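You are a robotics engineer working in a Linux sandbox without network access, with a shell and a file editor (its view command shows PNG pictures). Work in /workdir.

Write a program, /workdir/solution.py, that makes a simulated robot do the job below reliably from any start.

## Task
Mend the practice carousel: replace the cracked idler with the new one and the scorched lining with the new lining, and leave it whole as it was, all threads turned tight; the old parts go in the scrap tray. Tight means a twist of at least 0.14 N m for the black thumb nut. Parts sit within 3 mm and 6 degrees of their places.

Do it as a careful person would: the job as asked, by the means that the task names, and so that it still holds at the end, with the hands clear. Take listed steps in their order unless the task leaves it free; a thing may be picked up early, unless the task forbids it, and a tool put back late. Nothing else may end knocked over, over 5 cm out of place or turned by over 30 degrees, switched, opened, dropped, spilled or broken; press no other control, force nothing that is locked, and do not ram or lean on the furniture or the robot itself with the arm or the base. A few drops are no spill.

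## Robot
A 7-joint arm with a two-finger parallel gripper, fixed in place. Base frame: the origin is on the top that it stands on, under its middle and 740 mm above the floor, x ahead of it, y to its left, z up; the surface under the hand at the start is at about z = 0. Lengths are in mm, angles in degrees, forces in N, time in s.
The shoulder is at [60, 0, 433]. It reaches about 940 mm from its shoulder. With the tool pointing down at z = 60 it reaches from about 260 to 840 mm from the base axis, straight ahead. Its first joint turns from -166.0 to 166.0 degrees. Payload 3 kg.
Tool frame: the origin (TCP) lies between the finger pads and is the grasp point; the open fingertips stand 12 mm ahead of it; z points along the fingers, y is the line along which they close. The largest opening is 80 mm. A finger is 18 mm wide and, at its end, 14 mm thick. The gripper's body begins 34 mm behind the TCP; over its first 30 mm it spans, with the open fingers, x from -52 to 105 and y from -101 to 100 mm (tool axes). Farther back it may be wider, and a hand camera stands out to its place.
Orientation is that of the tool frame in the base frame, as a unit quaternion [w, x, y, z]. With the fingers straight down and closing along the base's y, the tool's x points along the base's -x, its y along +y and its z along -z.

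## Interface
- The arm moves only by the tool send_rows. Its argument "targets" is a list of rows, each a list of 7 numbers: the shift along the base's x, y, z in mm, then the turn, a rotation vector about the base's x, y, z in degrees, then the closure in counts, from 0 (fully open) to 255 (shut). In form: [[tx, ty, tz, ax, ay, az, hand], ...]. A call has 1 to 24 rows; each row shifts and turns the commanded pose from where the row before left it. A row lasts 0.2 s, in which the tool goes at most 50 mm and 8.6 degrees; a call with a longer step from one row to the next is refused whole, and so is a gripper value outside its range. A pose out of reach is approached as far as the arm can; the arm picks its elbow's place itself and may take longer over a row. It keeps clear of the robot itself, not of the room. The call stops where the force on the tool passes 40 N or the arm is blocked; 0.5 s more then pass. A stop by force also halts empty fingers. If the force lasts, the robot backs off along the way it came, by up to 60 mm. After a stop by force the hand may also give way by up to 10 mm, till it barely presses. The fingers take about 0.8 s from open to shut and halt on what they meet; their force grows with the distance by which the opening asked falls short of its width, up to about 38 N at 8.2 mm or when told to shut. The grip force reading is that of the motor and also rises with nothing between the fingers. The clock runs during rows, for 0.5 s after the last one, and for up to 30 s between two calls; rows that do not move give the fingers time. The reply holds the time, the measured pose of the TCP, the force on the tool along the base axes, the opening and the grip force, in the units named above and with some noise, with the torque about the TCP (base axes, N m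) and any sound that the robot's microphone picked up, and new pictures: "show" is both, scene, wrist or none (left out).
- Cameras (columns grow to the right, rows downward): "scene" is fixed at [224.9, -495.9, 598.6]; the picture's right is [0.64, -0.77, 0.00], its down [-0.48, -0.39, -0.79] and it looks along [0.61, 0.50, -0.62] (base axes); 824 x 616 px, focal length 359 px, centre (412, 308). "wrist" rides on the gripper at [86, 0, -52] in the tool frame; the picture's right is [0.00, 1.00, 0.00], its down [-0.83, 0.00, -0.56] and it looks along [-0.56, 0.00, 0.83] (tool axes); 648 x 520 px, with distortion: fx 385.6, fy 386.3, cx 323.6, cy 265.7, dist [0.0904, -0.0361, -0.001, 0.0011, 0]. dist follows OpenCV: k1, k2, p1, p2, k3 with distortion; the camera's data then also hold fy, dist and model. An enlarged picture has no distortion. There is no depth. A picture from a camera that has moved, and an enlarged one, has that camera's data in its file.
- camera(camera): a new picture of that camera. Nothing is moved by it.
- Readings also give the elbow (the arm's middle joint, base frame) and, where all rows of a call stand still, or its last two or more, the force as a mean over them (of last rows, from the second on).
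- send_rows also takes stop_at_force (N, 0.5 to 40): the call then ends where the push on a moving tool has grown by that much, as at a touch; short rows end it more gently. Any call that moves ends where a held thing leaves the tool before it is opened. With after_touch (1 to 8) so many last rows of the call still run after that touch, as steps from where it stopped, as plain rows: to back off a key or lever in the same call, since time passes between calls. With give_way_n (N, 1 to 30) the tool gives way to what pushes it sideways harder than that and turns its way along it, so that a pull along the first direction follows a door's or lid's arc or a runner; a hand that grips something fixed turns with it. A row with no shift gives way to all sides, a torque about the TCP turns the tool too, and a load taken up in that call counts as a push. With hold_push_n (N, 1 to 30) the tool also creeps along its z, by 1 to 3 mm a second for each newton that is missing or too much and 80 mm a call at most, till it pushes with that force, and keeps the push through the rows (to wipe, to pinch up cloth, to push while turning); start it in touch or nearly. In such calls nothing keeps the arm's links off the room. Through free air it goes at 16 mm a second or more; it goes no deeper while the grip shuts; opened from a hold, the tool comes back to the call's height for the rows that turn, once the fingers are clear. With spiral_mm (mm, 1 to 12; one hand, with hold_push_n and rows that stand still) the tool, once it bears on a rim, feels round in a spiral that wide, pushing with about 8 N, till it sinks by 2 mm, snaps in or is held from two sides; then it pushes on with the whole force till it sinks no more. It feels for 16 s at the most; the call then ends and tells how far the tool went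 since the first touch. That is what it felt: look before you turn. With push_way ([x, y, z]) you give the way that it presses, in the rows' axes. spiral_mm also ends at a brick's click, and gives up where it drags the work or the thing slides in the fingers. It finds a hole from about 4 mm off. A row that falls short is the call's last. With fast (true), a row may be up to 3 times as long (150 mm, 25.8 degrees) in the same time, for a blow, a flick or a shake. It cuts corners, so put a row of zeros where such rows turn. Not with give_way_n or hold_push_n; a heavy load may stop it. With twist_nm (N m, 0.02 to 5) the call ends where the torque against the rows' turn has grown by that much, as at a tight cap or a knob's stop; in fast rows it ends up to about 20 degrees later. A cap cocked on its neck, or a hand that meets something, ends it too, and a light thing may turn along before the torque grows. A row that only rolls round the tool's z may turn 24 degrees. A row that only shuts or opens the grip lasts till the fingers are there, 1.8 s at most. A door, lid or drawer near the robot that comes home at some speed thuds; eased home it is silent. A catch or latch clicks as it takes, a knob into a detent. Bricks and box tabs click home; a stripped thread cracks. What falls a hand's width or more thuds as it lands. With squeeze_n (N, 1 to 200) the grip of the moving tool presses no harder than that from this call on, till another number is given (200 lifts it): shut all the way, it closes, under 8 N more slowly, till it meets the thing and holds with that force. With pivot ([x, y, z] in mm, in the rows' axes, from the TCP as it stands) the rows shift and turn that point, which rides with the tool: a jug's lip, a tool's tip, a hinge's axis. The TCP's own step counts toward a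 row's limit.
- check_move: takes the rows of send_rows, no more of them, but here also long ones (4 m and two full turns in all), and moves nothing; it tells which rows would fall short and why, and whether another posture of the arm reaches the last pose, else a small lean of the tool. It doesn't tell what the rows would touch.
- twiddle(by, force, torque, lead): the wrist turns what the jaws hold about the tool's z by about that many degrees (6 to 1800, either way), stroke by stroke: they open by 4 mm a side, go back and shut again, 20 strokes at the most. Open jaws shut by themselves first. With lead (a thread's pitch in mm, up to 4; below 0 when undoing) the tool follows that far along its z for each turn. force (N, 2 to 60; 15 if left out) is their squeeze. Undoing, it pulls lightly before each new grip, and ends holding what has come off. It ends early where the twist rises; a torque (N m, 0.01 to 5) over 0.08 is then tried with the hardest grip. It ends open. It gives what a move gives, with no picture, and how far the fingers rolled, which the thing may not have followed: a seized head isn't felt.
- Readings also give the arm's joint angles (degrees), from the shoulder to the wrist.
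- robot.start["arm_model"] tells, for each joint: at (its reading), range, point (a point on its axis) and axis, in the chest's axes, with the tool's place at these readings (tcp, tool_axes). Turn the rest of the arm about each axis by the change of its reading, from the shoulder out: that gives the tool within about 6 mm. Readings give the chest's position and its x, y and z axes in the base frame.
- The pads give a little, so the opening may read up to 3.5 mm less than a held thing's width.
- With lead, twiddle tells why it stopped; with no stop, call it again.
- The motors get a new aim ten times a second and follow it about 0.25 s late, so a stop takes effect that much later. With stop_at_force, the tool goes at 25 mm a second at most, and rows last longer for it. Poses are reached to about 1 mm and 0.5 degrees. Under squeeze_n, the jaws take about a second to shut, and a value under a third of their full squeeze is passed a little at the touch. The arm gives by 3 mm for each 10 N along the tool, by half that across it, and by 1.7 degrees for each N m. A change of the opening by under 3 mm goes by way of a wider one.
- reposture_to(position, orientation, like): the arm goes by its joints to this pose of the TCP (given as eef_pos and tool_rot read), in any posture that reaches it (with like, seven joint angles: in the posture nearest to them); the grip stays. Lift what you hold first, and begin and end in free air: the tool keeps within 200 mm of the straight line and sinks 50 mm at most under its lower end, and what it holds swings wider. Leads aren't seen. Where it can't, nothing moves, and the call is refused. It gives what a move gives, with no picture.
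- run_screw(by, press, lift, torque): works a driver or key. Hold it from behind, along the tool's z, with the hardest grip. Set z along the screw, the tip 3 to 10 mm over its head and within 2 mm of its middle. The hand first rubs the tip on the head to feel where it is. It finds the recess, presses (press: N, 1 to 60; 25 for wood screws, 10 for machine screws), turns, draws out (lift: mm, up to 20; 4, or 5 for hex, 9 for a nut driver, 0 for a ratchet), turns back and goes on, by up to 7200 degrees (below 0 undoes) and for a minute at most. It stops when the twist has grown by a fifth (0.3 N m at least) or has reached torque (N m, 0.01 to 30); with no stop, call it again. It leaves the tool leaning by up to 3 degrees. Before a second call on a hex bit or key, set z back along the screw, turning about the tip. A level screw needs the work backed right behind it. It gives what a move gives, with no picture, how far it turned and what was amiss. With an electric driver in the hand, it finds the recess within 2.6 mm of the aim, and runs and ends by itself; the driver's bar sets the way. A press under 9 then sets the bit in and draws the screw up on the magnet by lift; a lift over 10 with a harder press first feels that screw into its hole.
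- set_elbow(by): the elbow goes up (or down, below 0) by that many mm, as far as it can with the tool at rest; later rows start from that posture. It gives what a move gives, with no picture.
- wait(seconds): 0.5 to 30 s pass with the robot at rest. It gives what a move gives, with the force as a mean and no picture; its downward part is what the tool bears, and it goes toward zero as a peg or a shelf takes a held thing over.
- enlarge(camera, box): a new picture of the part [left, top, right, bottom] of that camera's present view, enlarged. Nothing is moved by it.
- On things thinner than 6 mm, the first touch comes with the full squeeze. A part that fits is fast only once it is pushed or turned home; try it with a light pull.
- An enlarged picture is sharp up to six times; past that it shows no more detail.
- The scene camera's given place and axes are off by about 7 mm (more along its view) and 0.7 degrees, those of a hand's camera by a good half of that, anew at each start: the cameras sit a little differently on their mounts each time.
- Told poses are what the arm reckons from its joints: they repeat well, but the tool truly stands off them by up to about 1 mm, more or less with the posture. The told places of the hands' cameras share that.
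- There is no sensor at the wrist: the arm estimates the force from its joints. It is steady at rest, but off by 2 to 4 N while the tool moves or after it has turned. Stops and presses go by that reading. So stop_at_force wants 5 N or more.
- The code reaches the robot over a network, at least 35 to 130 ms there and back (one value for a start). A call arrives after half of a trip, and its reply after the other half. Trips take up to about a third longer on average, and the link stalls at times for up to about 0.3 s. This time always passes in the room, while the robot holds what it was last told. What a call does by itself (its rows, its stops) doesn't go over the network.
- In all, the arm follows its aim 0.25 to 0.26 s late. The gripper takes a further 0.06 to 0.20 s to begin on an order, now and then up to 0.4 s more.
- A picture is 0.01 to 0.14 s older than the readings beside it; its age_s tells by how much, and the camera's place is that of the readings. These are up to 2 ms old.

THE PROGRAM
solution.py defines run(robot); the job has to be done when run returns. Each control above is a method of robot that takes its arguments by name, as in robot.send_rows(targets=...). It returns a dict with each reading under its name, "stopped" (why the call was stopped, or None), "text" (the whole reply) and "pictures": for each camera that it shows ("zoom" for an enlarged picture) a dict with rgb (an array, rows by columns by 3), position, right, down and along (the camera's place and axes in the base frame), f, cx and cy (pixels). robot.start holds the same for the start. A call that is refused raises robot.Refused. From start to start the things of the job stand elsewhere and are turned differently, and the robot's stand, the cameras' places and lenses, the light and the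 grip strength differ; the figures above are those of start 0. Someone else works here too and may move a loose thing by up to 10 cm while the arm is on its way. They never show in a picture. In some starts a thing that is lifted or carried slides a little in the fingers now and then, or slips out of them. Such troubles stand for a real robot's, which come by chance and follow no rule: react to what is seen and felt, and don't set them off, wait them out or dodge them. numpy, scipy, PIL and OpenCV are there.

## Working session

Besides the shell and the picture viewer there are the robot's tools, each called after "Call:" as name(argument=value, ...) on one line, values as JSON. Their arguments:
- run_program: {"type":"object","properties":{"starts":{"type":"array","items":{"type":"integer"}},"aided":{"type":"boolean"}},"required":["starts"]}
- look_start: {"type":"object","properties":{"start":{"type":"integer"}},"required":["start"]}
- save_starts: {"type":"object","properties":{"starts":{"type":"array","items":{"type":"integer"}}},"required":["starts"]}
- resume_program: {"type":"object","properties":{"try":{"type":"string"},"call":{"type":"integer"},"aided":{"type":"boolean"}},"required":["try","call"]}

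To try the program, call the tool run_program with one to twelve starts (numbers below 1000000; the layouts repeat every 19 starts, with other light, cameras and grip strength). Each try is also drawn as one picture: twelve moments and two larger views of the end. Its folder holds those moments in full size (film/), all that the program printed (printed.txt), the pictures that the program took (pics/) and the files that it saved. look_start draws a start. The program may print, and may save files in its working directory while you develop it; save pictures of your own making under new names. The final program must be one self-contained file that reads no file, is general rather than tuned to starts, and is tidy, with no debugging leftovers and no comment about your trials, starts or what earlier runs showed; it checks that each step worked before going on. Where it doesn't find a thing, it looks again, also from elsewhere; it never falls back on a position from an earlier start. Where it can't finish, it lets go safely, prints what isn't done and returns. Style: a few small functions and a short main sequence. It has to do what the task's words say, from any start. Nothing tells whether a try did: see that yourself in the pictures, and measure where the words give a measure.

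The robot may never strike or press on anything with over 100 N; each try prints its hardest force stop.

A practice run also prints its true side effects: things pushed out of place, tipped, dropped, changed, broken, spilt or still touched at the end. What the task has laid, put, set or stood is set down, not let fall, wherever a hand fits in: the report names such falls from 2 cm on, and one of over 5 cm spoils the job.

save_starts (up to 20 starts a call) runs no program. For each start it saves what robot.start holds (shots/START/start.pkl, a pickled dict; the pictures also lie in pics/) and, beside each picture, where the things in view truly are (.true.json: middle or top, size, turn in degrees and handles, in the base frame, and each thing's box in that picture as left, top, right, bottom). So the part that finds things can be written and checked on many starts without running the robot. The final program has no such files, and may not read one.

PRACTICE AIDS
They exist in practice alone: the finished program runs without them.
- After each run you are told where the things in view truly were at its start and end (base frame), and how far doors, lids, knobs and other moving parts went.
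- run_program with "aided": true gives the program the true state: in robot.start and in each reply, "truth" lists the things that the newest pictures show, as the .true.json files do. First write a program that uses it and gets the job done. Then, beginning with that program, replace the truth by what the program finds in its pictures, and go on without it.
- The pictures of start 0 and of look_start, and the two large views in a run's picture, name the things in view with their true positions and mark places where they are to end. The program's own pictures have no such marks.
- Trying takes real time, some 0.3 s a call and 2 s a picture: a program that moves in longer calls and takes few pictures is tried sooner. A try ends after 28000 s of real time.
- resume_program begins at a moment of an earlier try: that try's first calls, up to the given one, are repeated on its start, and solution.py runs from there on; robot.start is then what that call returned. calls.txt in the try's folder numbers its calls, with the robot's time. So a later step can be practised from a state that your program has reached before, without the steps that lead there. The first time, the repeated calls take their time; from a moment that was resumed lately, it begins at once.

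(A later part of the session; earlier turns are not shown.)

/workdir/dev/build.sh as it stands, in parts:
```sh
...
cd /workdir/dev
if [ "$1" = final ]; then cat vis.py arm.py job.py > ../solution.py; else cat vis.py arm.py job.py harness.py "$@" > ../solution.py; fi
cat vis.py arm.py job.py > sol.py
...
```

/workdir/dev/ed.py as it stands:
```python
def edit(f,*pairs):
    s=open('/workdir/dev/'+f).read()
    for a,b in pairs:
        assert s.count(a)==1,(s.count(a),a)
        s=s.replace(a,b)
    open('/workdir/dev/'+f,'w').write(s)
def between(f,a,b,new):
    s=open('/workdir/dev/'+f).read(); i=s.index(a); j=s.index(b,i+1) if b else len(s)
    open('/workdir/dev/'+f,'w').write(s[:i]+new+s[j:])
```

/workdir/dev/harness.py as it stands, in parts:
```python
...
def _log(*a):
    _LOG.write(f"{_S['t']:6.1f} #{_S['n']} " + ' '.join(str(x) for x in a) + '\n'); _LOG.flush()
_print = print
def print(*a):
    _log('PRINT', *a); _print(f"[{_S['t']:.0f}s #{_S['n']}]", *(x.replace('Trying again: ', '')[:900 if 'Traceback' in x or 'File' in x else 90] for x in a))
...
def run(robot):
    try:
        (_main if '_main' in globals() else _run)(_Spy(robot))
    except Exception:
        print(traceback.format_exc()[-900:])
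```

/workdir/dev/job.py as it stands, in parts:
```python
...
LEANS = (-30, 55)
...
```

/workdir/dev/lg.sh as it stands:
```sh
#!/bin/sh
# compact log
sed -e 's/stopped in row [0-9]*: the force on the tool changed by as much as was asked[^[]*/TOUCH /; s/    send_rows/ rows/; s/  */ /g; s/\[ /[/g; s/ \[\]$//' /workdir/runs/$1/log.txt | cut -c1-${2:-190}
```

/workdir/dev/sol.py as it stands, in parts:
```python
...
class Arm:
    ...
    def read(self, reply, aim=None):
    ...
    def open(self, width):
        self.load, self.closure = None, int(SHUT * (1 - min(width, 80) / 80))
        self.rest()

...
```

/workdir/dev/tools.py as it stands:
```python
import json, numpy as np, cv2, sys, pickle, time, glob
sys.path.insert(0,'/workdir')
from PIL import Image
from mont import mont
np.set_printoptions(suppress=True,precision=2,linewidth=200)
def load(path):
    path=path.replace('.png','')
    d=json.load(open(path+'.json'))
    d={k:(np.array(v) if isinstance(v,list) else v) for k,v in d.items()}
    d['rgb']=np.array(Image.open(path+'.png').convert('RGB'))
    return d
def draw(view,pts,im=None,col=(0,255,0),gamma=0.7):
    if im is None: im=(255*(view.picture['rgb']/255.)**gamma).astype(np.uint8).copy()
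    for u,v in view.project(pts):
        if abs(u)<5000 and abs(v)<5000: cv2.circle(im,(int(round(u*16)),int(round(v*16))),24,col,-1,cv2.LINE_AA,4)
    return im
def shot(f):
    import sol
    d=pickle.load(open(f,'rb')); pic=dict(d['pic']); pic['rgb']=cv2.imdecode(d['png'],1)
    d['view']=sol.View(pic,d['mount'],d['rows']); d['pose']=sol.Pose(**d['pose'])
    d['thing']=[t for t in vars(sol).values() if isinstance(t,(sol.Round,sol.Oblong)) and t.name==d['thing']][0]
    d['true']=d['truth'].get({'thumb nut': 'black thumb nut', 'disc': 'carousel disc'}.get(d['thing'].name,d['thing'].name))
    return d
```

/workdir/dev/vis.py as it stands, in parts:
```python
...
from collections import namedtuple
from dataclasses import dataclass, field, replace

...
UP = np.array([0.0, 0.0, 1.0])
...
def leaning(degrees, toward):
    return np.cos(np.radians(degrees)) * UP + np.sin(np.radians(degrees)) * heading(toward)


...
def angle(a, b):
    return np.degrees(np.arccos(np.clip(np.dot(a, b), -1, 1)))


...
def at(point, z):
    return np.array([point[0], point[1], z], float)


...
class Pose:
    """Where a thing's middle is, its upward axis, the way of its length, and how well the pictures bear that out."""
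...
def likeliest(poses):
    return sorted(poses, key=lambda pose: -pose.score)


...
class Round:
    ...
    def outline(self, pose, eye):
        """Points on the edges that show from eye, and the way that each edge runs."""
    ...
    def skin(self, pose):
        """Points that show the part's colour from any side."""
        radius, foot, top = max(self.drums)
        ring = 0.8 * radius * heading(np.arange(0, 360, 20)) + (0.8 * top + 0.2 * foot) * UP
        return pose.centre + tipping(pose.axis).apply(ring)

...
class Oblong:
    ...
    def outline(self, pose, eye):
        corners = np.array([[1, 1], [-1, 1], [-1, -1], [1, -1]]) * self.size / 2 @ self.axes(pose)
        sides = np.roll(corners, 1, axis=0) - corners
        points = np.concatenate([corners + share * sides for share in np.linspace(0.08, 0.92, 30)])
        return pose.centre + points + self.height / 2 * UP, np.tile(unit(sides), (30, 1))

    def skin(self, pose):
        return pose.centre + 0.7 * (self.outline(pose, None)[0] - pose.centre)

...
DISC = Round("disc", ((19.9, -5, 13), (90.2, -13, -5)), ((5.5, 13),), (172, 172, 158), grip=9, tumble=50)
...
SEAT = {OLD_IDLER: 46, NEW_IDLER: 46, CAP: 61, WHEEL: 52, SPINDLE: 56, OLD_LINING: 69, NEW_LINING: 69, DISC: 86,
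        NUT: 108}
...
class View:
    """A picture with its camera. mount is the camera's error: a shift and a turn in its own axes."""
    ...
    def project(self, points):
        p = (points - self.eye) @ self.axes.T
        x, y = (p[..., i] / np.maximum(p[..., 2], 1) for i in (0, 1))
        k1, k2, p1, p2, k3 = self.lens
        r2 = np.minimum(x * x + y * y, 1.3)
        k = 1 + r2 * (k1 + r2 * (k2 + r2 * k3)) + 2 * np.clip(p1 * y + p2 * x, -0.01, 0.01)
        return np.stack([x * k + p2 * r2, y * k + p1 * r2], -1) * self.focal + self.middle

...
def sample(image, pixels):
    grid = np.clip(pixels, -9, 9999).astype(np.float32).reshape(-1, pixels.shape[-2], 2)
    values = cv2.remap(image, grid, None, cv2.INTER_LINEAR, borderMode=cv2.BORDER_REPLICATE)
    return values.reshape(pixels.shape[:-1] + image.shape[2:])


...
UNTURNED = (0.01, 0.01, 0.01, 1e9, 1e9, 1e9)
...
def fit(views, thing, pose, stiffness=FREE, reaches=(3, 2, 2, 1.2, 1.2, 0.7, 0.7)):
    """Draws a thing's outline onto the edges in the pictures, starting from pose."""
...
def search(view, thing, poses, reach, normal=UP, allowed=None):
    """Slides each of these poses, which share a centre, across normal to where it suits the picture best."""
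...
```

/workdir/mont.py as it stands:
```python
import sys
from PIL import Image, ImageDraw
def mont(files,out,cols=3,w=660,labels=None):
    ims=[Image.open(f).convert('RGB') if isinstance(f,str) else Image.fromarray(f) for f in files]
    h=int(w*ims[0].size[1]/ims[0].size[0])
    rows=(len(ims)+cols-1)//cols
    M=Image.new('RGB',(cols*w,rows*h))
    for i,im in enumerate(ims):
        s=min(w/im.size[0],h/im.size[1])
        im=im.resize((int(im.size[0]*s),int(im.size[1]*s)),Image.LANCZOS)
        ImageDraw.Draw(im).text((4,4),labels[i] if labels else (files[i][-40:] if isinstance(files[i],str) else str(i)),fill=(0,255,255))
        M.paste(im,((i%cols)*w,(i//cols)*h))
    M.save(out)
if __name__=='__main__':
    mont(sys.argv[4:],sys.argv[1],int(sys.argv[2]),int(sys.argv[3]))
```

Call:
run_program(starts=[0,1,3,5,9,12,13,14,15,16,17,18], aided=true)

```text
start 0: the program ran to its end; ended at 304 s after 72 calls; force stops 0; side effects: spinner nut is still touched; picture: runs/018_start0/film.png
truly, at the start (base frame, mm): new idler middle [702.0, -283.0, 7.0], turned 14.0 degrees; new lining middle [587.0, -318.0, 22.0], turned -30.0 degrees; carousel disc middle [622.0, -155.0, 86.0], turned -45.0 degrees; black thumb nut middle [622.0, -155.0, 108.0], turned -45.0 degrees; scrap tray top [870.0, -290.0, 4.0], turned -45.0 degrees
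truly, at the end (base frame, mm): new idler middle [702.0, -283.0, 7.0], turned 14.0 degrees; new lining middle [587.0, -318.0, 22.0], turned -30.0 degrees; carousel disc middle [622.0, -155.0, 86.0], turned -45.0 degrees; black thumb nut middle [622.0, -155.0, 168.0], turned 20.0 degrees; scrap tray top [870.0, -290.0, 4.0], turned -45.0 degrees; spares board middle [620.0, -337.0, 13.0], turned -30.0 degrees; leaflet middle [841.0, 35.0, 133.0], turned -48.0 degrees; scrap tray middle [870.0, -290.0, 15.0], turned -45.0 degrees
[304s #72]  line 853, in park
    options = [grasp for spot in spots for grasp in grasps(Pose(spot))]
                                                    ~~~~~~^^^^^^^^^^^^
  File "solution.py", line 782, in grasps
    for axis in [reach] + may_lean * [leaning(LEANS[0], toward + swing)]:
                          ~~~~~~~~~^~~~~~~~~~~~~~~~~~~~~~~~~~~~~~~~~~~~~
TypeError: can't multiply sequence by non-int of type 'numpy.bool'

During handling of the above exception, another exception occurred:

Traceback (most recent call last):
  File "solution.py", line 1030, in run
    (_main if '_main' in globals() else _run)(_Spy(robot))
    ~~~~~~~~~~~~~~~~~~~~~~~~~~~~~~~~~~~~~~~~~^^^^^^^^^^^^^
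  File "solution.py", line 966, in run
    withdraw(bench.arm)
    ~~~~~~~~^^^^^^^^^^^
  File "solution.py", line 936, in withdraw
    with suppress(Setback):
         ^^^^^^^^
NameError: name 'suppress' is not defined

start 1: the program ran to its end; ended at 307 s after 72 calls; force stops 0; side effects: spinner nut is still touched; picture: runs/018_start1/film.png
truly, at the start (base frame, mm): new idler middle [537.0, 106.0, 7.0], turned -77.0 degrees; new lining middle [684.0, 54.0, 22.0], turned 7.0 degrees; carousel disc middle [400.0, 130.0, 86.0], turned 0.0 degrees; black thumb nut middle [400.0, 130.0, 108.0], turned 0.0 degrees; scrap tray top [670.0, 210.0, 4.0], turned 0.0 degrees; leaflet middle [400.0, 403.0, 133.0], turned -5.0 degrees; scrap tray middle [670.0, 210.0, 15.0], turned 0.0 degrees
truly, at the end (base frame, mm): new idler middle [537.0, 106.0, 7.0], turned -77.0 degrees; new lining middle [684.0, 54.0, 22.0], turned 7.0 degrees; carousel disc middle [400.0, 130.0, 86.0], turned 0.0 degrees; black thumb nut middle [399.0, 129.0, 165.0], turned 67.0 degrees; scrap tray top [670.0, 210.0, 4.0], turned 0.0 degrees; leaflet middle [400.0, 403.0, 133.0], turned -5.0 degrees; scrap tray middle [670.0, 210.0, 15.0], turned 0.0 degrees; spares board middle [721.0, 58.0, 13.0], turned 7.0 degrees
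[306s #72]  line 853, in park
    options = [grasp for spot in spots for grasp in grasps(Pose(spot))]
                                                    ~~~~~~^^^^^^^^^^^^
  File "solution.py", line 782, in grasps
    for axis in [reach] + may_lean * [leaning(LEANS[0], toward + swing)]:
                          ~~~~~~~~~^~~~~~~~~~~~~~~~~~~~~~~~~~~~~~~~~~~~~
TypeError: can't multiply sequence by non-int of type 'numpy.bool'

During handling of the above exception, another exception occurred:

Traceback (most recent call last):
  File "solution.py", line 1030, in run
    (_main if '_main' in globals() else _run)(_Spy(robot))
    ~~~~~~~~~~~~~~~~~~~~~~~~~~~~~~~~~~~~~~~~~^^^^^^^^^^^^^
  File "solution.py", line 966, in run
    withdraw(bench.arm)
    ~~~~~~~~^^^^^^^^^^^
  File "solution.py", line 936, in withdraw
    with suppress(Setback):
         ^^^^^^^^
NameError: name 'suppress' is not defined

start 3: the program ran to its end; ended at 295 s after 63 calls; force stops 0; side effects: spinner nut is still touched; picture: runs/018_start3/film.png
truly, at the start (base frame, mm): new idler middle [619.0, 153.0, 12.0], turned 72.0 degrees; new lining middle [524.0, 74.0, 22.0], turned 16.0 degrees; carousel disc middle [350.0, 230.0, 86.0], turned 0.0 degrees; black thumb nut middle [350.0, 230.0, 108.0], turned 0.0 degrees; scrap tray top [620.0, 310.0, 4.0], turned 0.0 degrees; leaflet middle [380.0, 504.0, 133.0], turned 4.0 degrees
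truly, at the end (base frame, mm): new idler middle [619.0, 153.0, 12.0], turned 72.0 degrees; new lining middle [524.0, 74.0, 22.0], turned 16.0 degrees; carousel disc middle [350.0, 230.0, 86.0], turned 0.0 degrees; black thumb nut middle [350.0, 230.0, 168.0], turned 54.0 degrees; scrap tray top [620.0, 310.0, 4.0], turned 0.0 degrees; leaflet middle [380.0, 504.0, 133.0], turned 4.0 degrees; spares board middle [561.0, 85.0, 13.0], turned 16.0 degrees; scrap tray middle [620.0, 310.0, 15.0], turned 0.0 degrees
[294s #63]  line 853, in park
    options = [grasp for spot in spots for grasp in grasps(Pose(spot))]
                                                    ~~~~~~^^^^^^^^^^^^
  File "solution.py", line 782, in grasps
    for axis in [reach] + may_lean * [leaning(LEANS[0], toward + swing)]:
                          ~~~~~~~~~^~~~~~~~~~~~~~~~~~~~~~~~~~~~~~~~~~~~~
TypeError: can't multiply sequence by non-int of type 'numpy.bool'

During handling of the above exception, another exception occurred:

Traceback (most recent call last):
  File "solution.py", line 1030, in run
    (_main if '_main' in globals() else _run)(_Spy(robot))
    ~~~~~~~~~~~~~~~~~~~~~~~~~~~~~~~~~~~~~~~~~^^^^^^^^^^^^^
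  File "solution.py", line 966, in run
    withdraw(bench.arm)
    ~~~~~~~~^^^^^^^^^^^
  File "solution.py", line 936, in withdraw
    with suppress(Setback):
         ^^^^^^^^
NameError: name 'suppress' is not defined

start 5: the program ran to its end; ended at 303 s after 68 calls; force stops 0; side effects: spinner nut is still touched; picture: runs/018_start5/film.png
truly, at the start (base frame, mm): new idler middle [805.0, 141.0, 7.0], turned -107.0 degrees; new lining middle [683.0, 194.0, 22.0], turned -18.0 degrees; carousel disc middle [500.0, 280.0, 86.0], turned 0.0 degrees; black thumb nut middle [500.0, 280.0, 108.0], turned 0.0 degrees; scrap tray top [770.0, 360.0, 4.0], turned 0.0 degrees
truly, at the end (base frame, mm): new idler middle [805.0, 141.0, 7.0], turned -107.0 degrees; new lining middle [683.0, 194.0, 22.0], turned -18.0 degrees; carousel disc middle [500.0, 280.0, 86.0], turned 0.0 degrees; black thumb nut middle [500.0, 280.0, 168.0], turned 38.0 degrees; scrap tray top [770.0, 360.0, 4.0], turned 0.0 degrees; leaflet middle [549.0, 555.0, 133.0], turned 1.0 degrees; spares board middle [719.0, 182.0, 13.0], turned -18.0 degrees; scrap tray middle [770.0, 360.0, 15.0], turned 0.0 degrees
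[303s #68]  line 853, in park
    options = [grasp for spot in spots for grasp in grasps(Pose(spot))]
                                                    ~~~~~~^^^^^^^^^^^^
  File "solution.py", line 782, in grasps
    for axis in [reach] + may_lean * [leaning(LEANS[0], toward + swing)]:
                          ~~~~~~~~~^~~~~~~~~~~~~~~~~~~~~~~~~~~~~~~~~~~~~
TypeError: can't multiply sequence by non-int of type 'numpy.bool'

During handling of the above exception, another exception occurred:

Traceback (most recent call last):
  File "solution.py", line 1030, in run
    (_main if '_main' in globals() else _run)(_Spy(robot))
    ~~~~~~~~~~~~~~~~~~~~~~~~~~~~~~~~~~~~~~~~~^^^^^^^^^^^^^
  File "solution.py", line 966, in run
    withdraw(bench.arm)
    ~~~~~~~~^^^^^^^^^^^
  File "solution.py", line 936, in withdraw
    with suppress(Setback):
         ^^^^^^^^
NameError: name 'suppress' is not defined

start 9: the program ran to its end; ended at 300 s after 65 calls; force stops 0; side effects: spinner nut is still touched; picture: runs/018_start9/film.png
truly, at the start (base frame, mm): new idler middle [800.0, 126.0, 14.0], turned -154.0 degrees; new lining middle [714.0, 146.0, 22.0], turned 17.0 degrees; carousel disc middle [550.0, 280.0, 86.0], turned 0.0 degrees; black thumb nut middle [550.0, 280.0, 108.0], turned 0.0 degrees; scrap tray top [820.0, 360.0, 4.0], turned 0.0 degrees
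truly, at the end (base frame, mm): new lining middle [714.0, 146.0, 22.0], turned 17.0 degrees; carousel disc middle [550.0, 280.0, 86.0], turned 0.0 degrees; black thumb nut middle [549.0, 280.0, 168.0], turned 54.0 degrees; scrap tray top [820.0, 360.0, 4.0], turned 0.0 degrees; spares board middle [751.0, 157.0, 13.0], turned 17.0 degrees; leaflet middle [559.0, 568.0, 133.0], turned 3.0 degrees; scrap tray middle [820.0, 360.0, 15.0], turned 0.0 degrees
[300s #65]  line 853, in park
    options = [grasp for spot in spots for grasp in grasps(Pose(spot))]
                                                    ~~~~~~^^^^^^^^^^^^
  File "solution.py", line 782, in grasps
    for axis in [reach] + may_lean * [leaning(LEANS[0], toward + swing)]:
                          ~~~~~~~~~^~~~~~~~~~~~~~~~~~~~~~~~~~~~~~~~~~~~~
TypeError: can't multiply sequence by non-int of type 'numpy.bool'

During handling of the above exception, another exception occurred:

Traceback (most recent call last):
  File "solution.py", line 1030, in run
    (_main if '_main' in globals() else _run)(_Spy(robot))
    ~~~~~~~~~~~~~~~~~~~~~~~~~~~~~~~~~~~~~~~~~^^^^^^^^^^^^^
  File "solution.py", line 966, in run
    withdraw(bench.arm)
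    ~~~~~~~~^^^^^^^^^^^
  File "solution.py", line 936, in withdraw
    with suppress(Setback):
         ^^^^^^^^
NameError: name 'suppress' is not defined

start 12: the program ran to its end; ended at 307 s after 71 calls; force stops 0; side effects: spinner nut is still touched; picture: runs/018_start12/film.png
truly, at the start (base frame, mm): new idler middle [752.0, 50.0, 7.0], turned -115.0 degrees; new lining middle [556.0, 62.0, 22.0], turned -8.0 degrees; carousel disc middle [400.0, 180.0, 86.0], turned 0.0 degrees; black thumb nut middle [400.0, 180.0, 108.0], turned 0.0 degrees; scrap tray top [670.0, 260.0, 4.0], turned 0.0 degrees
truly, at the end (base frame, mm): new idler middle [752.0, 50.0, 7.0], turned -115.0 degrees; new lining middle [556.0, 62.0, 22.0], turned -8.0 degrees; carousel disc middle [400.0, 180.0, 86.0], turned 0.0 degrees; black thumb nut middle [400.0, 180.0, 169.0], turned 74.0 degrees; scrap tray top [670.0, 260.0, 4.0], turned 0.0 degrees; leaflet middle [344.0, 447.0, 133.0], turned -1.0 degrees; spares board middle [593.0, 56.0, 13.0], turned -8.0 degrees; scrap tray middle [670.0, 260.0, 15.0], turned 0.0 degrees
[307s #71]  line 853, in park
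    options = [grasp for spot in spots for grasp in grasps(Pose(spot))]
                                                    ~~~~~~^^^^^^^^^^^^
  File "solution.py", line 782, in grasps
    for axis in [reach] + may_lean * [leaning(LEANS[0], toward + swing)]:
                          ~~~~~~~~~^~~~~~~~~~~~~~~~~~~~~~~~~~~~~~~~~~~~~
TypeError: can't multiply sequence by non-int of type 'numpy.bool'

During handling of the above exception, another exception occurred:

Traceback (most recent call last):
  File "solution.py", line 1030, in run
    (_main if '_main' in globals() else _run)(_Spy(robot))
    ~~~~~~~~~~~~~~~~~~~~~~~~~~~~~~~~~~~~~~~~~^^^^^^^^^^^^^
  File "solution.py", line 966, in run
    withdraw(bench.arm)
    ~~~~~~~~^^^^^^^^^^^
  File "solution.py", line 936, in withdraw
    with suppress(Setback):
         ^^^^^^^^
NameError: name 'suppress' is not defined

start 13: the program ran to its end; ended at 305 s after 68 calls; force stops 0; side effects: spinner nut is still touched; picture: runs/018_start13/film.png
truly, at the start (base frame, mm): new idler middle [673.0, 100.0, 13.0], turned 117.0 degrees; new lining middle [603.0, 31.0, 22.0], turned 15.0 degrees; carousel disc middle [450.0, 180.0, 86.0], turned 0.0 degrees; black thumb nut middle [450.0, 180.0, 108.0], turned 0.0 degrees; scrap tray top [720.0, 260.0, 4.0], turned 0.0 degrees; spares board middle [640.0, 41.0, 13.0], turned 15.0 degrees; scrap tray middle [720.0, 260.0, 15.0], turned 0.0 degrees
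truly, at the end (base frame, mm): new idler middle [673.0, 100.0, 13.0], turned 117.0 degrees; new lining middle [603.0, 31.0, 22.0], turned 15.0 degrees; carousel disc middle [450.0, 180.0, 86.0], turned 0.0 degrees; black thumb nut middle [450.0, 180.0, 168.0], turned 70.0 degrees; scrap tray top [720.0, 260.0, 4.0], turned 0.0 degrees; spares board middle [640.0, 41.0, 13.0], turned 15.0 degrees; leaflet middle [332.0, 443.0, 133.0], turned 8.0 degrees; scrap tray middle [720.0, 260.0, 15.0], turned 0.0 degrees
[305s #68]  line 853, in park
    options = [grasp for spot in spots for grasp in grasps(Pose(spot))]
                                                    ~~~~~~^^^^^^^^^^^^
  File "solution.py", line 782, in grasps
    for axis in [reach] + may_lean * [leaning(LEANS[0], toward + swing)]:
                          ~~~~~~~~~^~~~~~~~~~~~~~~~~~~~~~~~~~~~~~~~~~~~~
TypeError: can't multiply sequence by non-int of type 'numpy.bool'

During handling of the above exception, another exception occurred:

Traceback (most recent call last):
  File "solution.py", line 1030, in run
    (_main if '_main' in globals() else _run)(_Spy(robot))
    ~~~~~~~~~~~~~~~~~~~~~~~~~~~~~~~~~~~~~~~~~^^^^^^^^^^^^^
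  File "solution.py", line 966, in run
    withdraw(bench.arm)
    ~~~~~~~~^^^^^^^^^^^
  File "solution.py", line 936, in withdraw
    with suppress(Setback):
         ^^^^^^^^
NameError: name 'suppress' is not defined

start 14: the program ran to its end; ended at 297 s after 64 calls; force stops 0; side effects: spinner nut is still touched; picture: runs/018_start14/film.png
truly, at the start (base frame, mm): new idler middle [567.0, 47.0, 7.0], turned -53.0 degrees; new lining middle [728.0, 92.0, 22.0], turned 28.0 degrees; carousel disc middle [500.0, 180.0, 86.0], turned 0.0 degrees; black thumb nut middle [500.0, 180.0, 108.0], turned 0.0 degrees; scrap tray top [770.0, 260.0, 4.0], turned 0.0 degrees
truly, at the end (base frame, mm): new idler middle [567.0, 47.0, 7.0], turned -53.0 degrees; new lining middle [728.0, 92.0, 22.0], turned 28.0 degrees; carousel disc middle [500.0, 180.0, 86.0], turned 0.0 degrees; black thumb nut middle [500.0, 180.0, 169.0], turned 67.0 degrees; scrap tray top [770.0, 260.0, 4.0], turned 0.0 degrees; leaflet middle [394.0, 417.0, 133.0], turned -6.0 degrees; spares board middle [761.0, 110.0, 13.0], turned 28.0 degrees; scrap tray middle [770.0, 260.0, 15.0], turned 0.0 degrees
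[297s #64]  line 853, in park
    options = [grasp for spot in spots for grasp in grasps(Pose(spot))]
                                                    ~~~~~~^^^^^^^^^^^^
  File "solution.py", line 782, in grasps
    for axis in [reach] + may_lean * [leaning(LEANS[0], toward + swing)]:
                          ~~~~~~~~~^~~~~~~~~~~~~~~~~~~~~~~~~~~~~~~~~~~~~
TypeError: can't multiply sequence by non-int of type 'numpy.bool'

During handling of the above exception, another exception occurred:

Traceback (most recent call last):
  File "solution.py", line 1030, in run
    (_main if '_main' in globals() else _run)(_Spy(robot))
    ~~~~~~~~~~~~~~~~~~~~~~~~~~~~~~~~~~~~~~~~~^^^^^^^^^^^^^
  File "solution.py", line 966, in run
    withdraw(bench.arm)
    ~~~~~~~~^^^^^^^^^^^
  File "solution.py", line 936, in withdraw
    with suppress(Setback):
         ^^^^^^^^
NameError: name 'suppress' is not defined

start 15: the program ran to its end; ended at 1056 s after 639 calls; force stops 0; side effects: none; picture: runs/018_start15/film.png
truly, at the start (base frame, mm): new idler middle [593.0, 276.0, 7.0], turned 139.0 degrees; new lining middle [735.0, 240.0, 22.0], turned 21.0 degrees; carousel disc middle [450.0, 330.0, 86.0], turned 0.0 degrees; black thumb nut middle [450.0, 330.0, 108.0], turned 0.0 degrees; scrap tray top [720.0, 410.0, 4.0], turned 0.0 degrees; leaflet middle [373.0, 603.0, 133.0], turned 4.0 degrees
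truly, at the end (base frame, mm): new idler middle [593.0, 276.0, 7.0], turned 139.0 degrees; new lining middle [735.0, 240.0, 22.0], turned 21.0 degrees; carousel disc middle [450.0, 330.0, 86.0], turned 0.0 degrees; black thumb nut middle [450.0, 330.0, 108.0], turned 0.0 degrees; scrap tray top [720.0, 410.0, 4.0], turned 0.0 degrees; leaflet middle [373.0, 603.0, 133.0], turned 4.0 degrees; scrap tray middle [720.0, 410.0, 15.0], turned 0.0 degrees; spares board middle [771.0, 253.0, 13.0], turned 21.0 degrees
[71s #46] the carousel doesn't show from close by.
[145s #90] the carousel doesn't show from close by.
[219s #136] the carousel doesn't show from close by.
[297s #184] the carousel doesn't show from close by.
[372s #229] the carousel doesn't show from close by.
[449s #275] the carousel doesn't show from close by.
[526s #324] the carousel doesn't show from close by.
[602s #369] the carousel doesn't show from close by.
[678s #415] the carousel doesn't show from close by.
[755s #460] the carousel doesn't show from close by.
[829s #504] the carousel doesn't show from close by.
[907s #551] the carousel doesn't show from close by.
[983s #596] the carousel doesn't show from close by.
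[1056s #639] the carousel doesn't show from close by.
[1056s #639] Stopped, as it failed too often. Not done: find the carousel; take off the thumb nut; take
[1056s #639] Traceback (most recent call last):
  File "solution.py", line 1030, in run
    (_main if '_main' in globals() else _run)(_Spy(robot))
    ~~~~~~~~~~~~~~~~~~~~~~~~~~~~~~~~~~~~~~~~~^^^^^^^^^^^^^
  File "solution.py", line 966, in run
    withdraw(bench.arm)
    ~~~~~~~~^^^^^^^^^^^
  File "solution.py", line 936, in withdraw
    with suppress(Setback):
         ^^^^^^^^
NameError: name 'suppress' is not defined

start 16: the program ran to its end; ended at 307 s after 75 calls; force stops 0; side effects: spinner nut is still touched; picture: runs/018_start16/film.png
truly, at the start (base frame, mm): new idler middle [677.0, 222.0, 12.0], turned 101.0 degrees; new lining middle [641.0, 148.0, 22.0], turned 28.0 degrees; carousel disc middle [450.0, 280.0, 86.0], turned 0.0 degrees; black thumb nut middle [450.0, 280.0, 108.0], turned 0.0 degrees; scrap tray top [720.0, 360.0, 4.0], turned 0.0 degrees; spares board middle [675.0, 165.0, 13.0], turned 28.0 degrees
truly, at the end (base frame, mm): new idler middle [677.0, 222.0, 12.0], turned 101.0 degrees; new lining middle [641.0, 148.0, 22.0], turned 28.0 degrees; carousel disc middle [450.0, 280.0, 86.0], turned 0.0 degrees; black thumb nut middle [450.0, 280.0, 169.0], turned 41.0 degrees; scrap tray top [720.0, 360.0, 4.0], turned 0.0 degrees; spares board middle [675.0, 165.0, 13.0], turned 28.0 degrees; leaflet middle [329.0, 557.0, 133.0], turned 5.0 degrees; scrap tray middle [720.0, 360.0, 15.0], turned 0.0 degrees
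[307s #75]  line 853, in park
    options = [grasp for spot in spots for grasp in grasps(Pose(spot))]
                                                    ~~~~~~^^^^^^^^^^^^
  File "solution.py", line 782, in grasps
    for axis in [reach] + may_lean * [leaning(LEANS[0], toward + swing)]:
                          ~~~~~~~~~^~~~~~~~~~~~~~~~~~~~~~~~~~~~~~~~~~~~~
TypeError: can't multiply sequence by non-int of type 'numpy.bool'

During handling of the above exception, another exception occurred:

Traceback (most recent call last):
  File "solution.py", line 1030, in run
    (_main if '_main' in globals() else _run)(_Spy(robot))
    ~~~~~~~~~~~~~~~~~~~~~~~~~~~~~~~~~~~~~~~~~^^^^^^^^^^^^^
  File "solution.py", line 966, in run
    withdraw(bench.arm)
    ~~~~~~~~^^^^^^^^^^^
  File "solution.py", line 936, in withdraw
    with suppress(Setback):
         ^^^^^^^^
NameError: name 'suppress' is not defined

start 17: the program ran to its end; ended at 306 s after 69 calls; force stops 0; side effects: spinner nut is still touched; picture: runs/018_start17/film.png
truly, at the start (base frame, mm): new idler middle [656.0, 156.0, 7.0], turned -67.0 degrees; new lining middle [783.0, 158.0, 22.0], turned 11.0 degrees; carousel disc middle [550.0, 280.0, 86.0], turned 0.0 degrees; black thumb nut middle [550.0, 280.0, 108.0], turned 0.0 degrees; scrap tray top [778.0, 335.0, 4.0], turned -4.0 degrees; leaflet middle [448.0, 522.0, 133.0], turned 1.0 degrees
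truly, at the end (base frame, mm): new idler middle [656.0, 156.0, 7.0], turned -67.0 degrees; new lining middle [783.0, 158.0, 22.0], turned 11.0 degrees; carousel disc middle [550.0, 280.0, 86.0], turned 0.0 degrees; black thumb nut middle [549.0, 280.0, 169.0], turned 63.0 degrees; scrap tray top [778.0, 335.0, 4.0], turned -4.0 degrees; leaflet middle [448.0, 522.0, 133.0], turned 1.0 degrees; scrap tray middle [778.0, 335.0, 15.0], turned -4.0 degrees; spares board middle [820.0, 165.0, 13.0], turned 11.0 degrees
[306s #69]  line 853, in park
    options = [grasp for spot in spots for grasp in grasps(Pose(spot))]
                                                    ~~~~~~^^^^^^^^^^^^
  File "solution.py", line 782, in grasps
    for axis in [reach] + may_lean * [leaning(LEANS[0], toward + swing)]:
                          ~~~~~~~~~^~~~~~~~~~~~~~~~~~~~~~~~~~~~~~~~~~~~~
TypeError: can't multiply sequence by non-int of type 'numpy.bool'

During handling of the above exception, another exception occurred:

Traceback (most recent call last):
  File "solution.py", line 1030, in run
    (_main if '_main' in globals() else _run)(_Spy(robot))
    ~~~~~~~~~~~~~~~~~~~~~~~~~~~~~~~~~~~~~~~~~^^^^^^^^^^^^^
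  File "solution.py", line 966, in run
    withdraw(bench.arm)
    ~~~~~~~~^^^^^^^^^^^
  File "solution.py", line 936, in withdraw
    with suppress(Setback):
         ^^^^^^^^
NameError: name 'suppress' is not defined

start 18: the program ran to its end; ended at 302 s after 70 calls; force stops 0; side effects: spinner nut is still touched; picture: runs/018_start18/film.png
truly, at the start (base frame, mm): new idler middle [779.0, 139.0, 7.0], turned 50.0 degrees; new lining middle [622.0, 222.0, 22.0], turned -3.0 degrees; carousel disc middle [450.0, 280.0, 86.0], turned 0.0 degrees; black thumb nut middle [450.0, 280.0, 108.0], turned 0.0 degrees; scrap tray top [720.0, 360.0, 4.0], turned 0.0 degrees; leaflet middle [345.0, 515.0, 133.0], turned 0.0 degrees
truly, at the end (base frame, mm): new idler middle [779.0, 139.0, 7.0], turned 50.0 degrees; new lining middle [622.0, 222.0, 22.0], turned -3.0 degrees; carousel disc middle [450.0, 280.0, 86.0], turned 0.0 degrees; black thumb nut middle [450.0, 280.0, 168.0], turned 42.0 degrees; scrap tray top [720.0, 360.0, 4.0], turned 0.0 degrees; leaflet middle [345.0, 515.0, 133.0], turned 0.0 degrees; spares board middle [660.0, 220.0, 13.0], turned -3.0 degrees; scrap tray middle [720.0, 360.0, 15.0], turned 0.0 degrees
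[302s #70]  line 853, in park
    options = [grasp for spot in spots for grasp in grasps(Pose(spot))]
                                                    ~~~~~~^^^^^^^^^^^^
  File "solution.py", line 782, in grasps
    for axis in [reach] + may_lean * [leaning(LEANS[0], toward + swing)]:
                          ~~~~~~~~~^~~~~~~~~~~~~~~~~~~~~~~~~~~~~~~~~~~~~
TypeError: can't multiply sequence by non-int of type 'numpy.bool'

During handling of the above exception, another exception occurred:

Traceback (most recent call last):
  File "solution.py", line 1030, in run
    (_main if '_main' in globals() else _run)(_Spy(robot))
    ~~~~~~~~~~~~~~~~~~~~~~~~~~~~~~~~~~~~~~~~~^^^^^^^^^^^^^
  File "solution.py", line 966, in run
    withdraw(bench.arm)
    ~~~~~~~~^^^^^^^^^^^
  File "solution.py", line 936, in withdraw
    with suppress(Setback):
         ^^^^^^^^
NameError: name 'suppress' is not defined
```

```bash
cd /workdir/dev && python3 - <<'E'
from ed import *
edit('vis.py',("from dataclasses","from contextlib import suppress\nfrom dataclasses"))
edit('job.py',("""[reach] + may_lean * [leaning(LEANS[0], toward + swing)]:""","""[reach, leaning(LEANS[0], toward + swing)] if may_lean else [reach]:"""))
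edit('harness.py',("print(traceback.format_exc()[-900:])","_log(traceback.format_exc()); _print('CRASH', traceback.format_exc()[-100:])"))
E
cat > names.py <<'E'
import sys, dis, builtins, types, importlib
src=open('/workdir/dev/sol.py').read(); co=compile(src,'sol','exec'); import sol
used=set()
def walk(c):
    for i in dis.get_instructions(c):
        if i.opname in('LOAD_GLOBAL','LOAD_NAME','LOAD_ATTR'): used.add(i.argval)
        if i.opname=='LOAD_GLOBAL' and not hasattr(sol,i.argval) and not hasattr(builtins,i.argval): print('UNDEFINED',i.argval,c.co_name)
    for k in c.co_consts:
        if isinstance(k,types.CodeType): walk(k)
walk(co)
print('unused:',[n for n in vars(sol) if n not in used and not n.startswith('__') and n!='run'],'long:',[i+1 for i,l in enumerate(src.split('\n')) if len(l)>120], 'lines',src.count('\n'))
E
echo 'python3 names.py' >> build.sh; ./build.sh; ./lg.sh 018_start15 | head -4
cat > t12.py <<'E'
from tools import *
from sol import *
import re
ims=[];L=[]
for s in (15,):
    fs=sorted(glob.glob(f'../runs/018_start{s}/pics/*wrist.png'))[9:13]
    l=[x for x in open(f'../runs/018_start{s}/log.txt') if 'cands disc' in x][0]
    c=np.array([float(x) for x in re.search(r"\['\[([^\]]*)\]",l).group(1).split()])
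    for f in fs:
        view=View(load(f),np.zeros(6),364)
        starts = [search(view, DISC, [Pose(at(c, SEAT[DISC] + z))], 30)[0] for z in range(-12, 13, 4)]
        starts = [fit([view], DISC, start, UNTURNED, (30, 20, 14, 9, 6, 4)) for start in starts]
        disc = likeliest(fit([view], DISC, start) for start in starts)[0]
        print(s,c,disc.centre,angle(disc.axis,UP),disc.score,[round(p.score,2) for p in starts], sample(view.rgb,view.project(DISC.skin(disc)))[::5])
        ims.append(draw(view,DISC.outline(disc,view.eye)[0],gamma=1)); L.append(f'{s} {disc.score:.2f}')
mont(ims,'/workdir/v/a.png',4,400,L)
E
python3 t12.py
```

```text
unused: [] long: [708, 723] lines 967
 42.1 #29 cands disc ['[452.1 330.3 85.9] tilt 1.2 sc 0.40 | err [2.1 0.3 -0.1] ttilt 0'] 4.4s
 71.1 #46 PRINT Trying again: the carousel doesn't show from close by.
 117.5 #75 cands disc ['[447.9 333.8 89.1] tilt 0.3 sc 0.38 | err [-2.1 3.8 3.1] ttilt 0'] 4.2s
 144.6 #90 PRINT Trying again: the carousel doesn't show from close by.
15 [452.1 330.3  85.9] [446.31 329.39  87.74] 0.40814779391196426 0.3586809745999737 [np.float64(0.36), np.float64(0.36), np.float64(0.36), np.float64(0.36), np.float64(0.36), np.float64(0.36), np.float64(0.36)] [[ 93.46 114.4  111.99]
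 [ 81.27  98.9   96.86]
 [ 84.43 103.56 101.77]
 [ 89.31 109.22 106.37]]
15 [452.1 330.3  85.9] [449.93 328.31  87.81] 0.3473204064543075 0.2904642991636816 [np.float64(0.09), np.float64(0.11), np.float64(0.31), np.float64(0.31), np.float64(0.31), np.float64(0.31), np.float64(0.07)] [[ 86.29 105.75 103.04]
 [ 66.33  82.4   79.35]
 [ 75.38  92.35  90.41]
 [ 81.06  99.23  96.35]]
15 [452.1 330.3  85.9] [451.47 331.93  87.85] 0.39636533875979196 0.3599042081250936 [np.float64(0.36), np.float64(0.36), np.float64(0.36), np.float64(0.36), np.float64(0.36), np.float64(0.36), np.float64(0.36)] [[ 87.89 106.85 104.59]
 [ 73.82  89.19  87.78]
 [ 72.    88.22  86.47]
 [ 80.67  98.55  96.25]]
15 [452.1 330.3  85.9] [448.16 332.96  87.6 ] 0.42917256324063 0.29323843069765204 [np.float64(0.11), np.float64(0.28), np.float64(0.28), np.float64(0.28), np.float64(0.28), np.float64(0.28), np.float64(0.28)] [[ 94.28 114.21 112.73]
 [ 78.12  96.39  94.03]
 [ 63.31  77.82  74.83]
 [ 81.57  99.65  96.62]]
```

View /workdir/v/a.png

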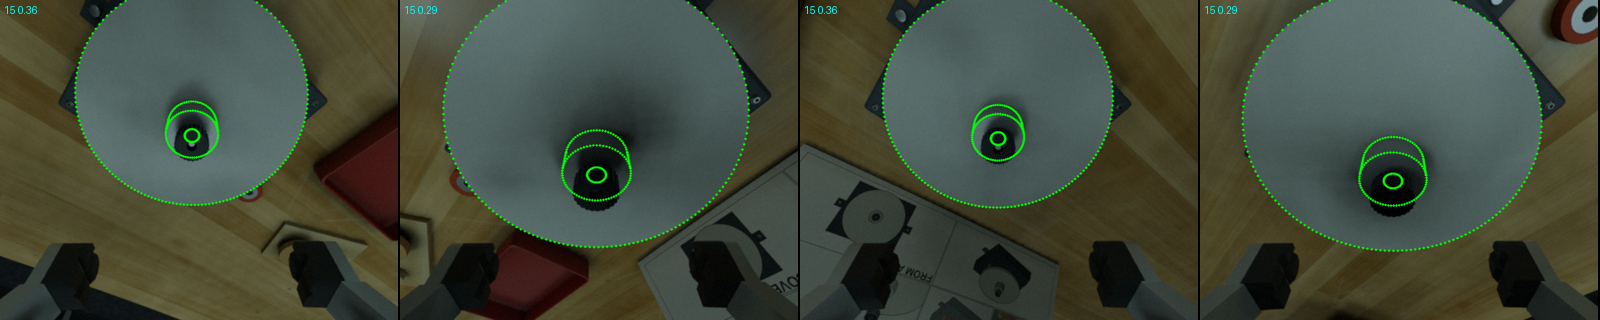

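Call:
save_starts(starts=[19,20,21,22,23,24,25,26,27,28,29,30,31,32,33,34,35,36,37,38])

```text
shots/19: start.pkl, pics/000_scene.true.json, pics/000_wrist.true.json
shots/20: start.pkl, pics/000_scene.true.json, pics/000_wrist.true.json
shots/21: start.pkl, pics/000_scene.true.json, pics/000_wrist.true.json
shots/22: start.pkl, pics/000_scene.true.json, pics/000_wrist.true.json
shots/23: start.pkl, pics/000_scene.true.json, pics/000_wrist.true.json
shots/24: start.pkl, pics/000_scene.true.json, pics/000_wrist.true.json
shots/25: start.pkl, pics/000_scene.true.json, pics/000_wrist.true.json
shots/26: start.pkl, pics/000_scene.true.json, pics/000_wrist.true.json
shots/27: start.pkl, pics/000_scene.true.json, pics/000_wrist.true.json
shots/28: start.pkl, pics/000_scene.true.json, pics/000_wrist.true.json
shots/29: start.pkl, pics/000_scene.true.json, pics/000_wrist.true.json
shots/30: start.pkl, pics/000_scene.true.json, pics/000_wrist.true.json
shots/31: start.pkl, pics/000_scene.true.json, pics/000_wrist.true.json
shots/32: start.pkl, pics/000_scene.true.json, pics/000_wrist.true.json
shots/33: start.pkl, pics/000_scene.true.json, pics/000_wrist.true.json
shots/34: start.pkl, pics/000_scene.true.json, pics/000_wrist.true.json
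shots/35: start.pkl, pics/000_scene.true.json, pics/000_wrist.true.json
shots/36: start.pkl, pics/000_scene.true.json, pics/000_wrist.true.json
shots/37: start.pkl, pics/000_scene.true.json, pics/000_wrist.true.json
shots/38: start.pkl, pics/000_scene.true.json, pics/000_wrist.true.json
```

Call:
save_starts(starts=[39,40,41,42,43,44,45,46,47,48,49,50,51,52,53,54,55,56,57,58])

```text
shots/39: start.pkl, pics/000_scene.true.json, pics/000_wrist.true.json
shots/40: start.pkl, pics/000_scene.true.json, pics/000_wrist.true.json
shots/41: start.pkl, pics/000_scene.true.json, pics/000_wrist.true.json
shots/42: start.pkl, pics/000_scene.true.json, pics/000_wrist.true.json
shots/43: start.pkl, pics/000_scene.true.json, pics/000_wrist.true.json
shots/44: start.pkl, pics/000_scene.true.json, pics/000_wrist.true.json
shots/45: start.pkl, pics/000_scene.true.json, pics/000_wrist.true.json
shots/46: start.pkl, pics/000_scene.true.json, pics/000_wrist.true.json
shots/47: start.pkl, pics/000_scene.true.json, pics/000_wrist.true.json
shots/48: start.pkl, pics/000_scene.true.json, pics/000_wrist.true.json
shots/49: start.pkl, pics/000_scene.true.json, pics/000_wrist.true.json
shots/50: start.pkl, pics/000_scene.true.json, pics/000_wrist.true.json
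shots/51: start.pkl, pics/000_scene.true.json, pics/000_wrist.true.json
shots/52: start.pkl, pics/000_scene.true.json, pics/000_wrist.true.json
shots/53: start.pkl, pics/000_scene.true.json, pics/000_wrist.true.json
shots/54: start.pkl, pics/000_scene.true.json, pics/000_wrist.true.json
shots/55: start.pkl, pics/000_scene.true.json, pics/000_wrist.true.json
shots/56: start.pkl, pics/000_scene.true.json, pics/000_wrist.true.json
shots/57: start.pkl, pics/000_scene.true.json, pics/000_wrist.true.json
shots/58: start.pkl, pics/000_scene.true.json, pics/000_wrist.true.json
```

```bash
cd /workdir/dev && cat > t14.py <<'E'
from tools import *
ims=[];L=[];R=[]
for s in range(59):
    d=pickle.load(open(f'../shots/{s}/start.pkl','rb')); rgb=d['pictures']['wrist']['rgb']
    p=rgb[:364].reshape(-1,3).astype(float); p=p[(p[:,0]>1.15*p[:,2])&(p[:,1]>1.15*p[:,2])&(p[:,1]>35)]
    m=np.median(p,0); R.append([s,m[1],m[0]/m[1],m[2]/m[1]])
    ims.append(rgb); L.append(str(s))
R=np.array(R)
for k in (1,2,3): o=np.argsort(R[:,k]); print([(int(R[i,0]),round(float(R[i,k]),2)) for i in list(o[:5])+[o[29]]+list(o[-5:])])
mont(ims,'/workdir/v/a.png',10,150,L)
E
python3 t14.py
```

```text
[(15, 71.0), (1, 104.0), (18, 106.0), (33, 111.0), (48, 114.0), (39, 133.0), (58, 171.0), (19, 171.0), (52, 172.0), (54, 176.0), (27, 183.0)]
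[(15, 1.06), (28, 1.08), (21, 1.11), (1, 1.12), (37, 1.13), (31, 1.22), (48, 1.29), (53, 1.3), (14, 1.3), (38, 1.32), (4, 1.34)]
[(38, 0.57), (12, 0.57), (50, 0.58), (6, 0.59), (53, 0.59), (40, 0.64), (3, 0.68), (34, 0.68), (10, 0.68), (2, 0.69), (21, 0.73)]
```

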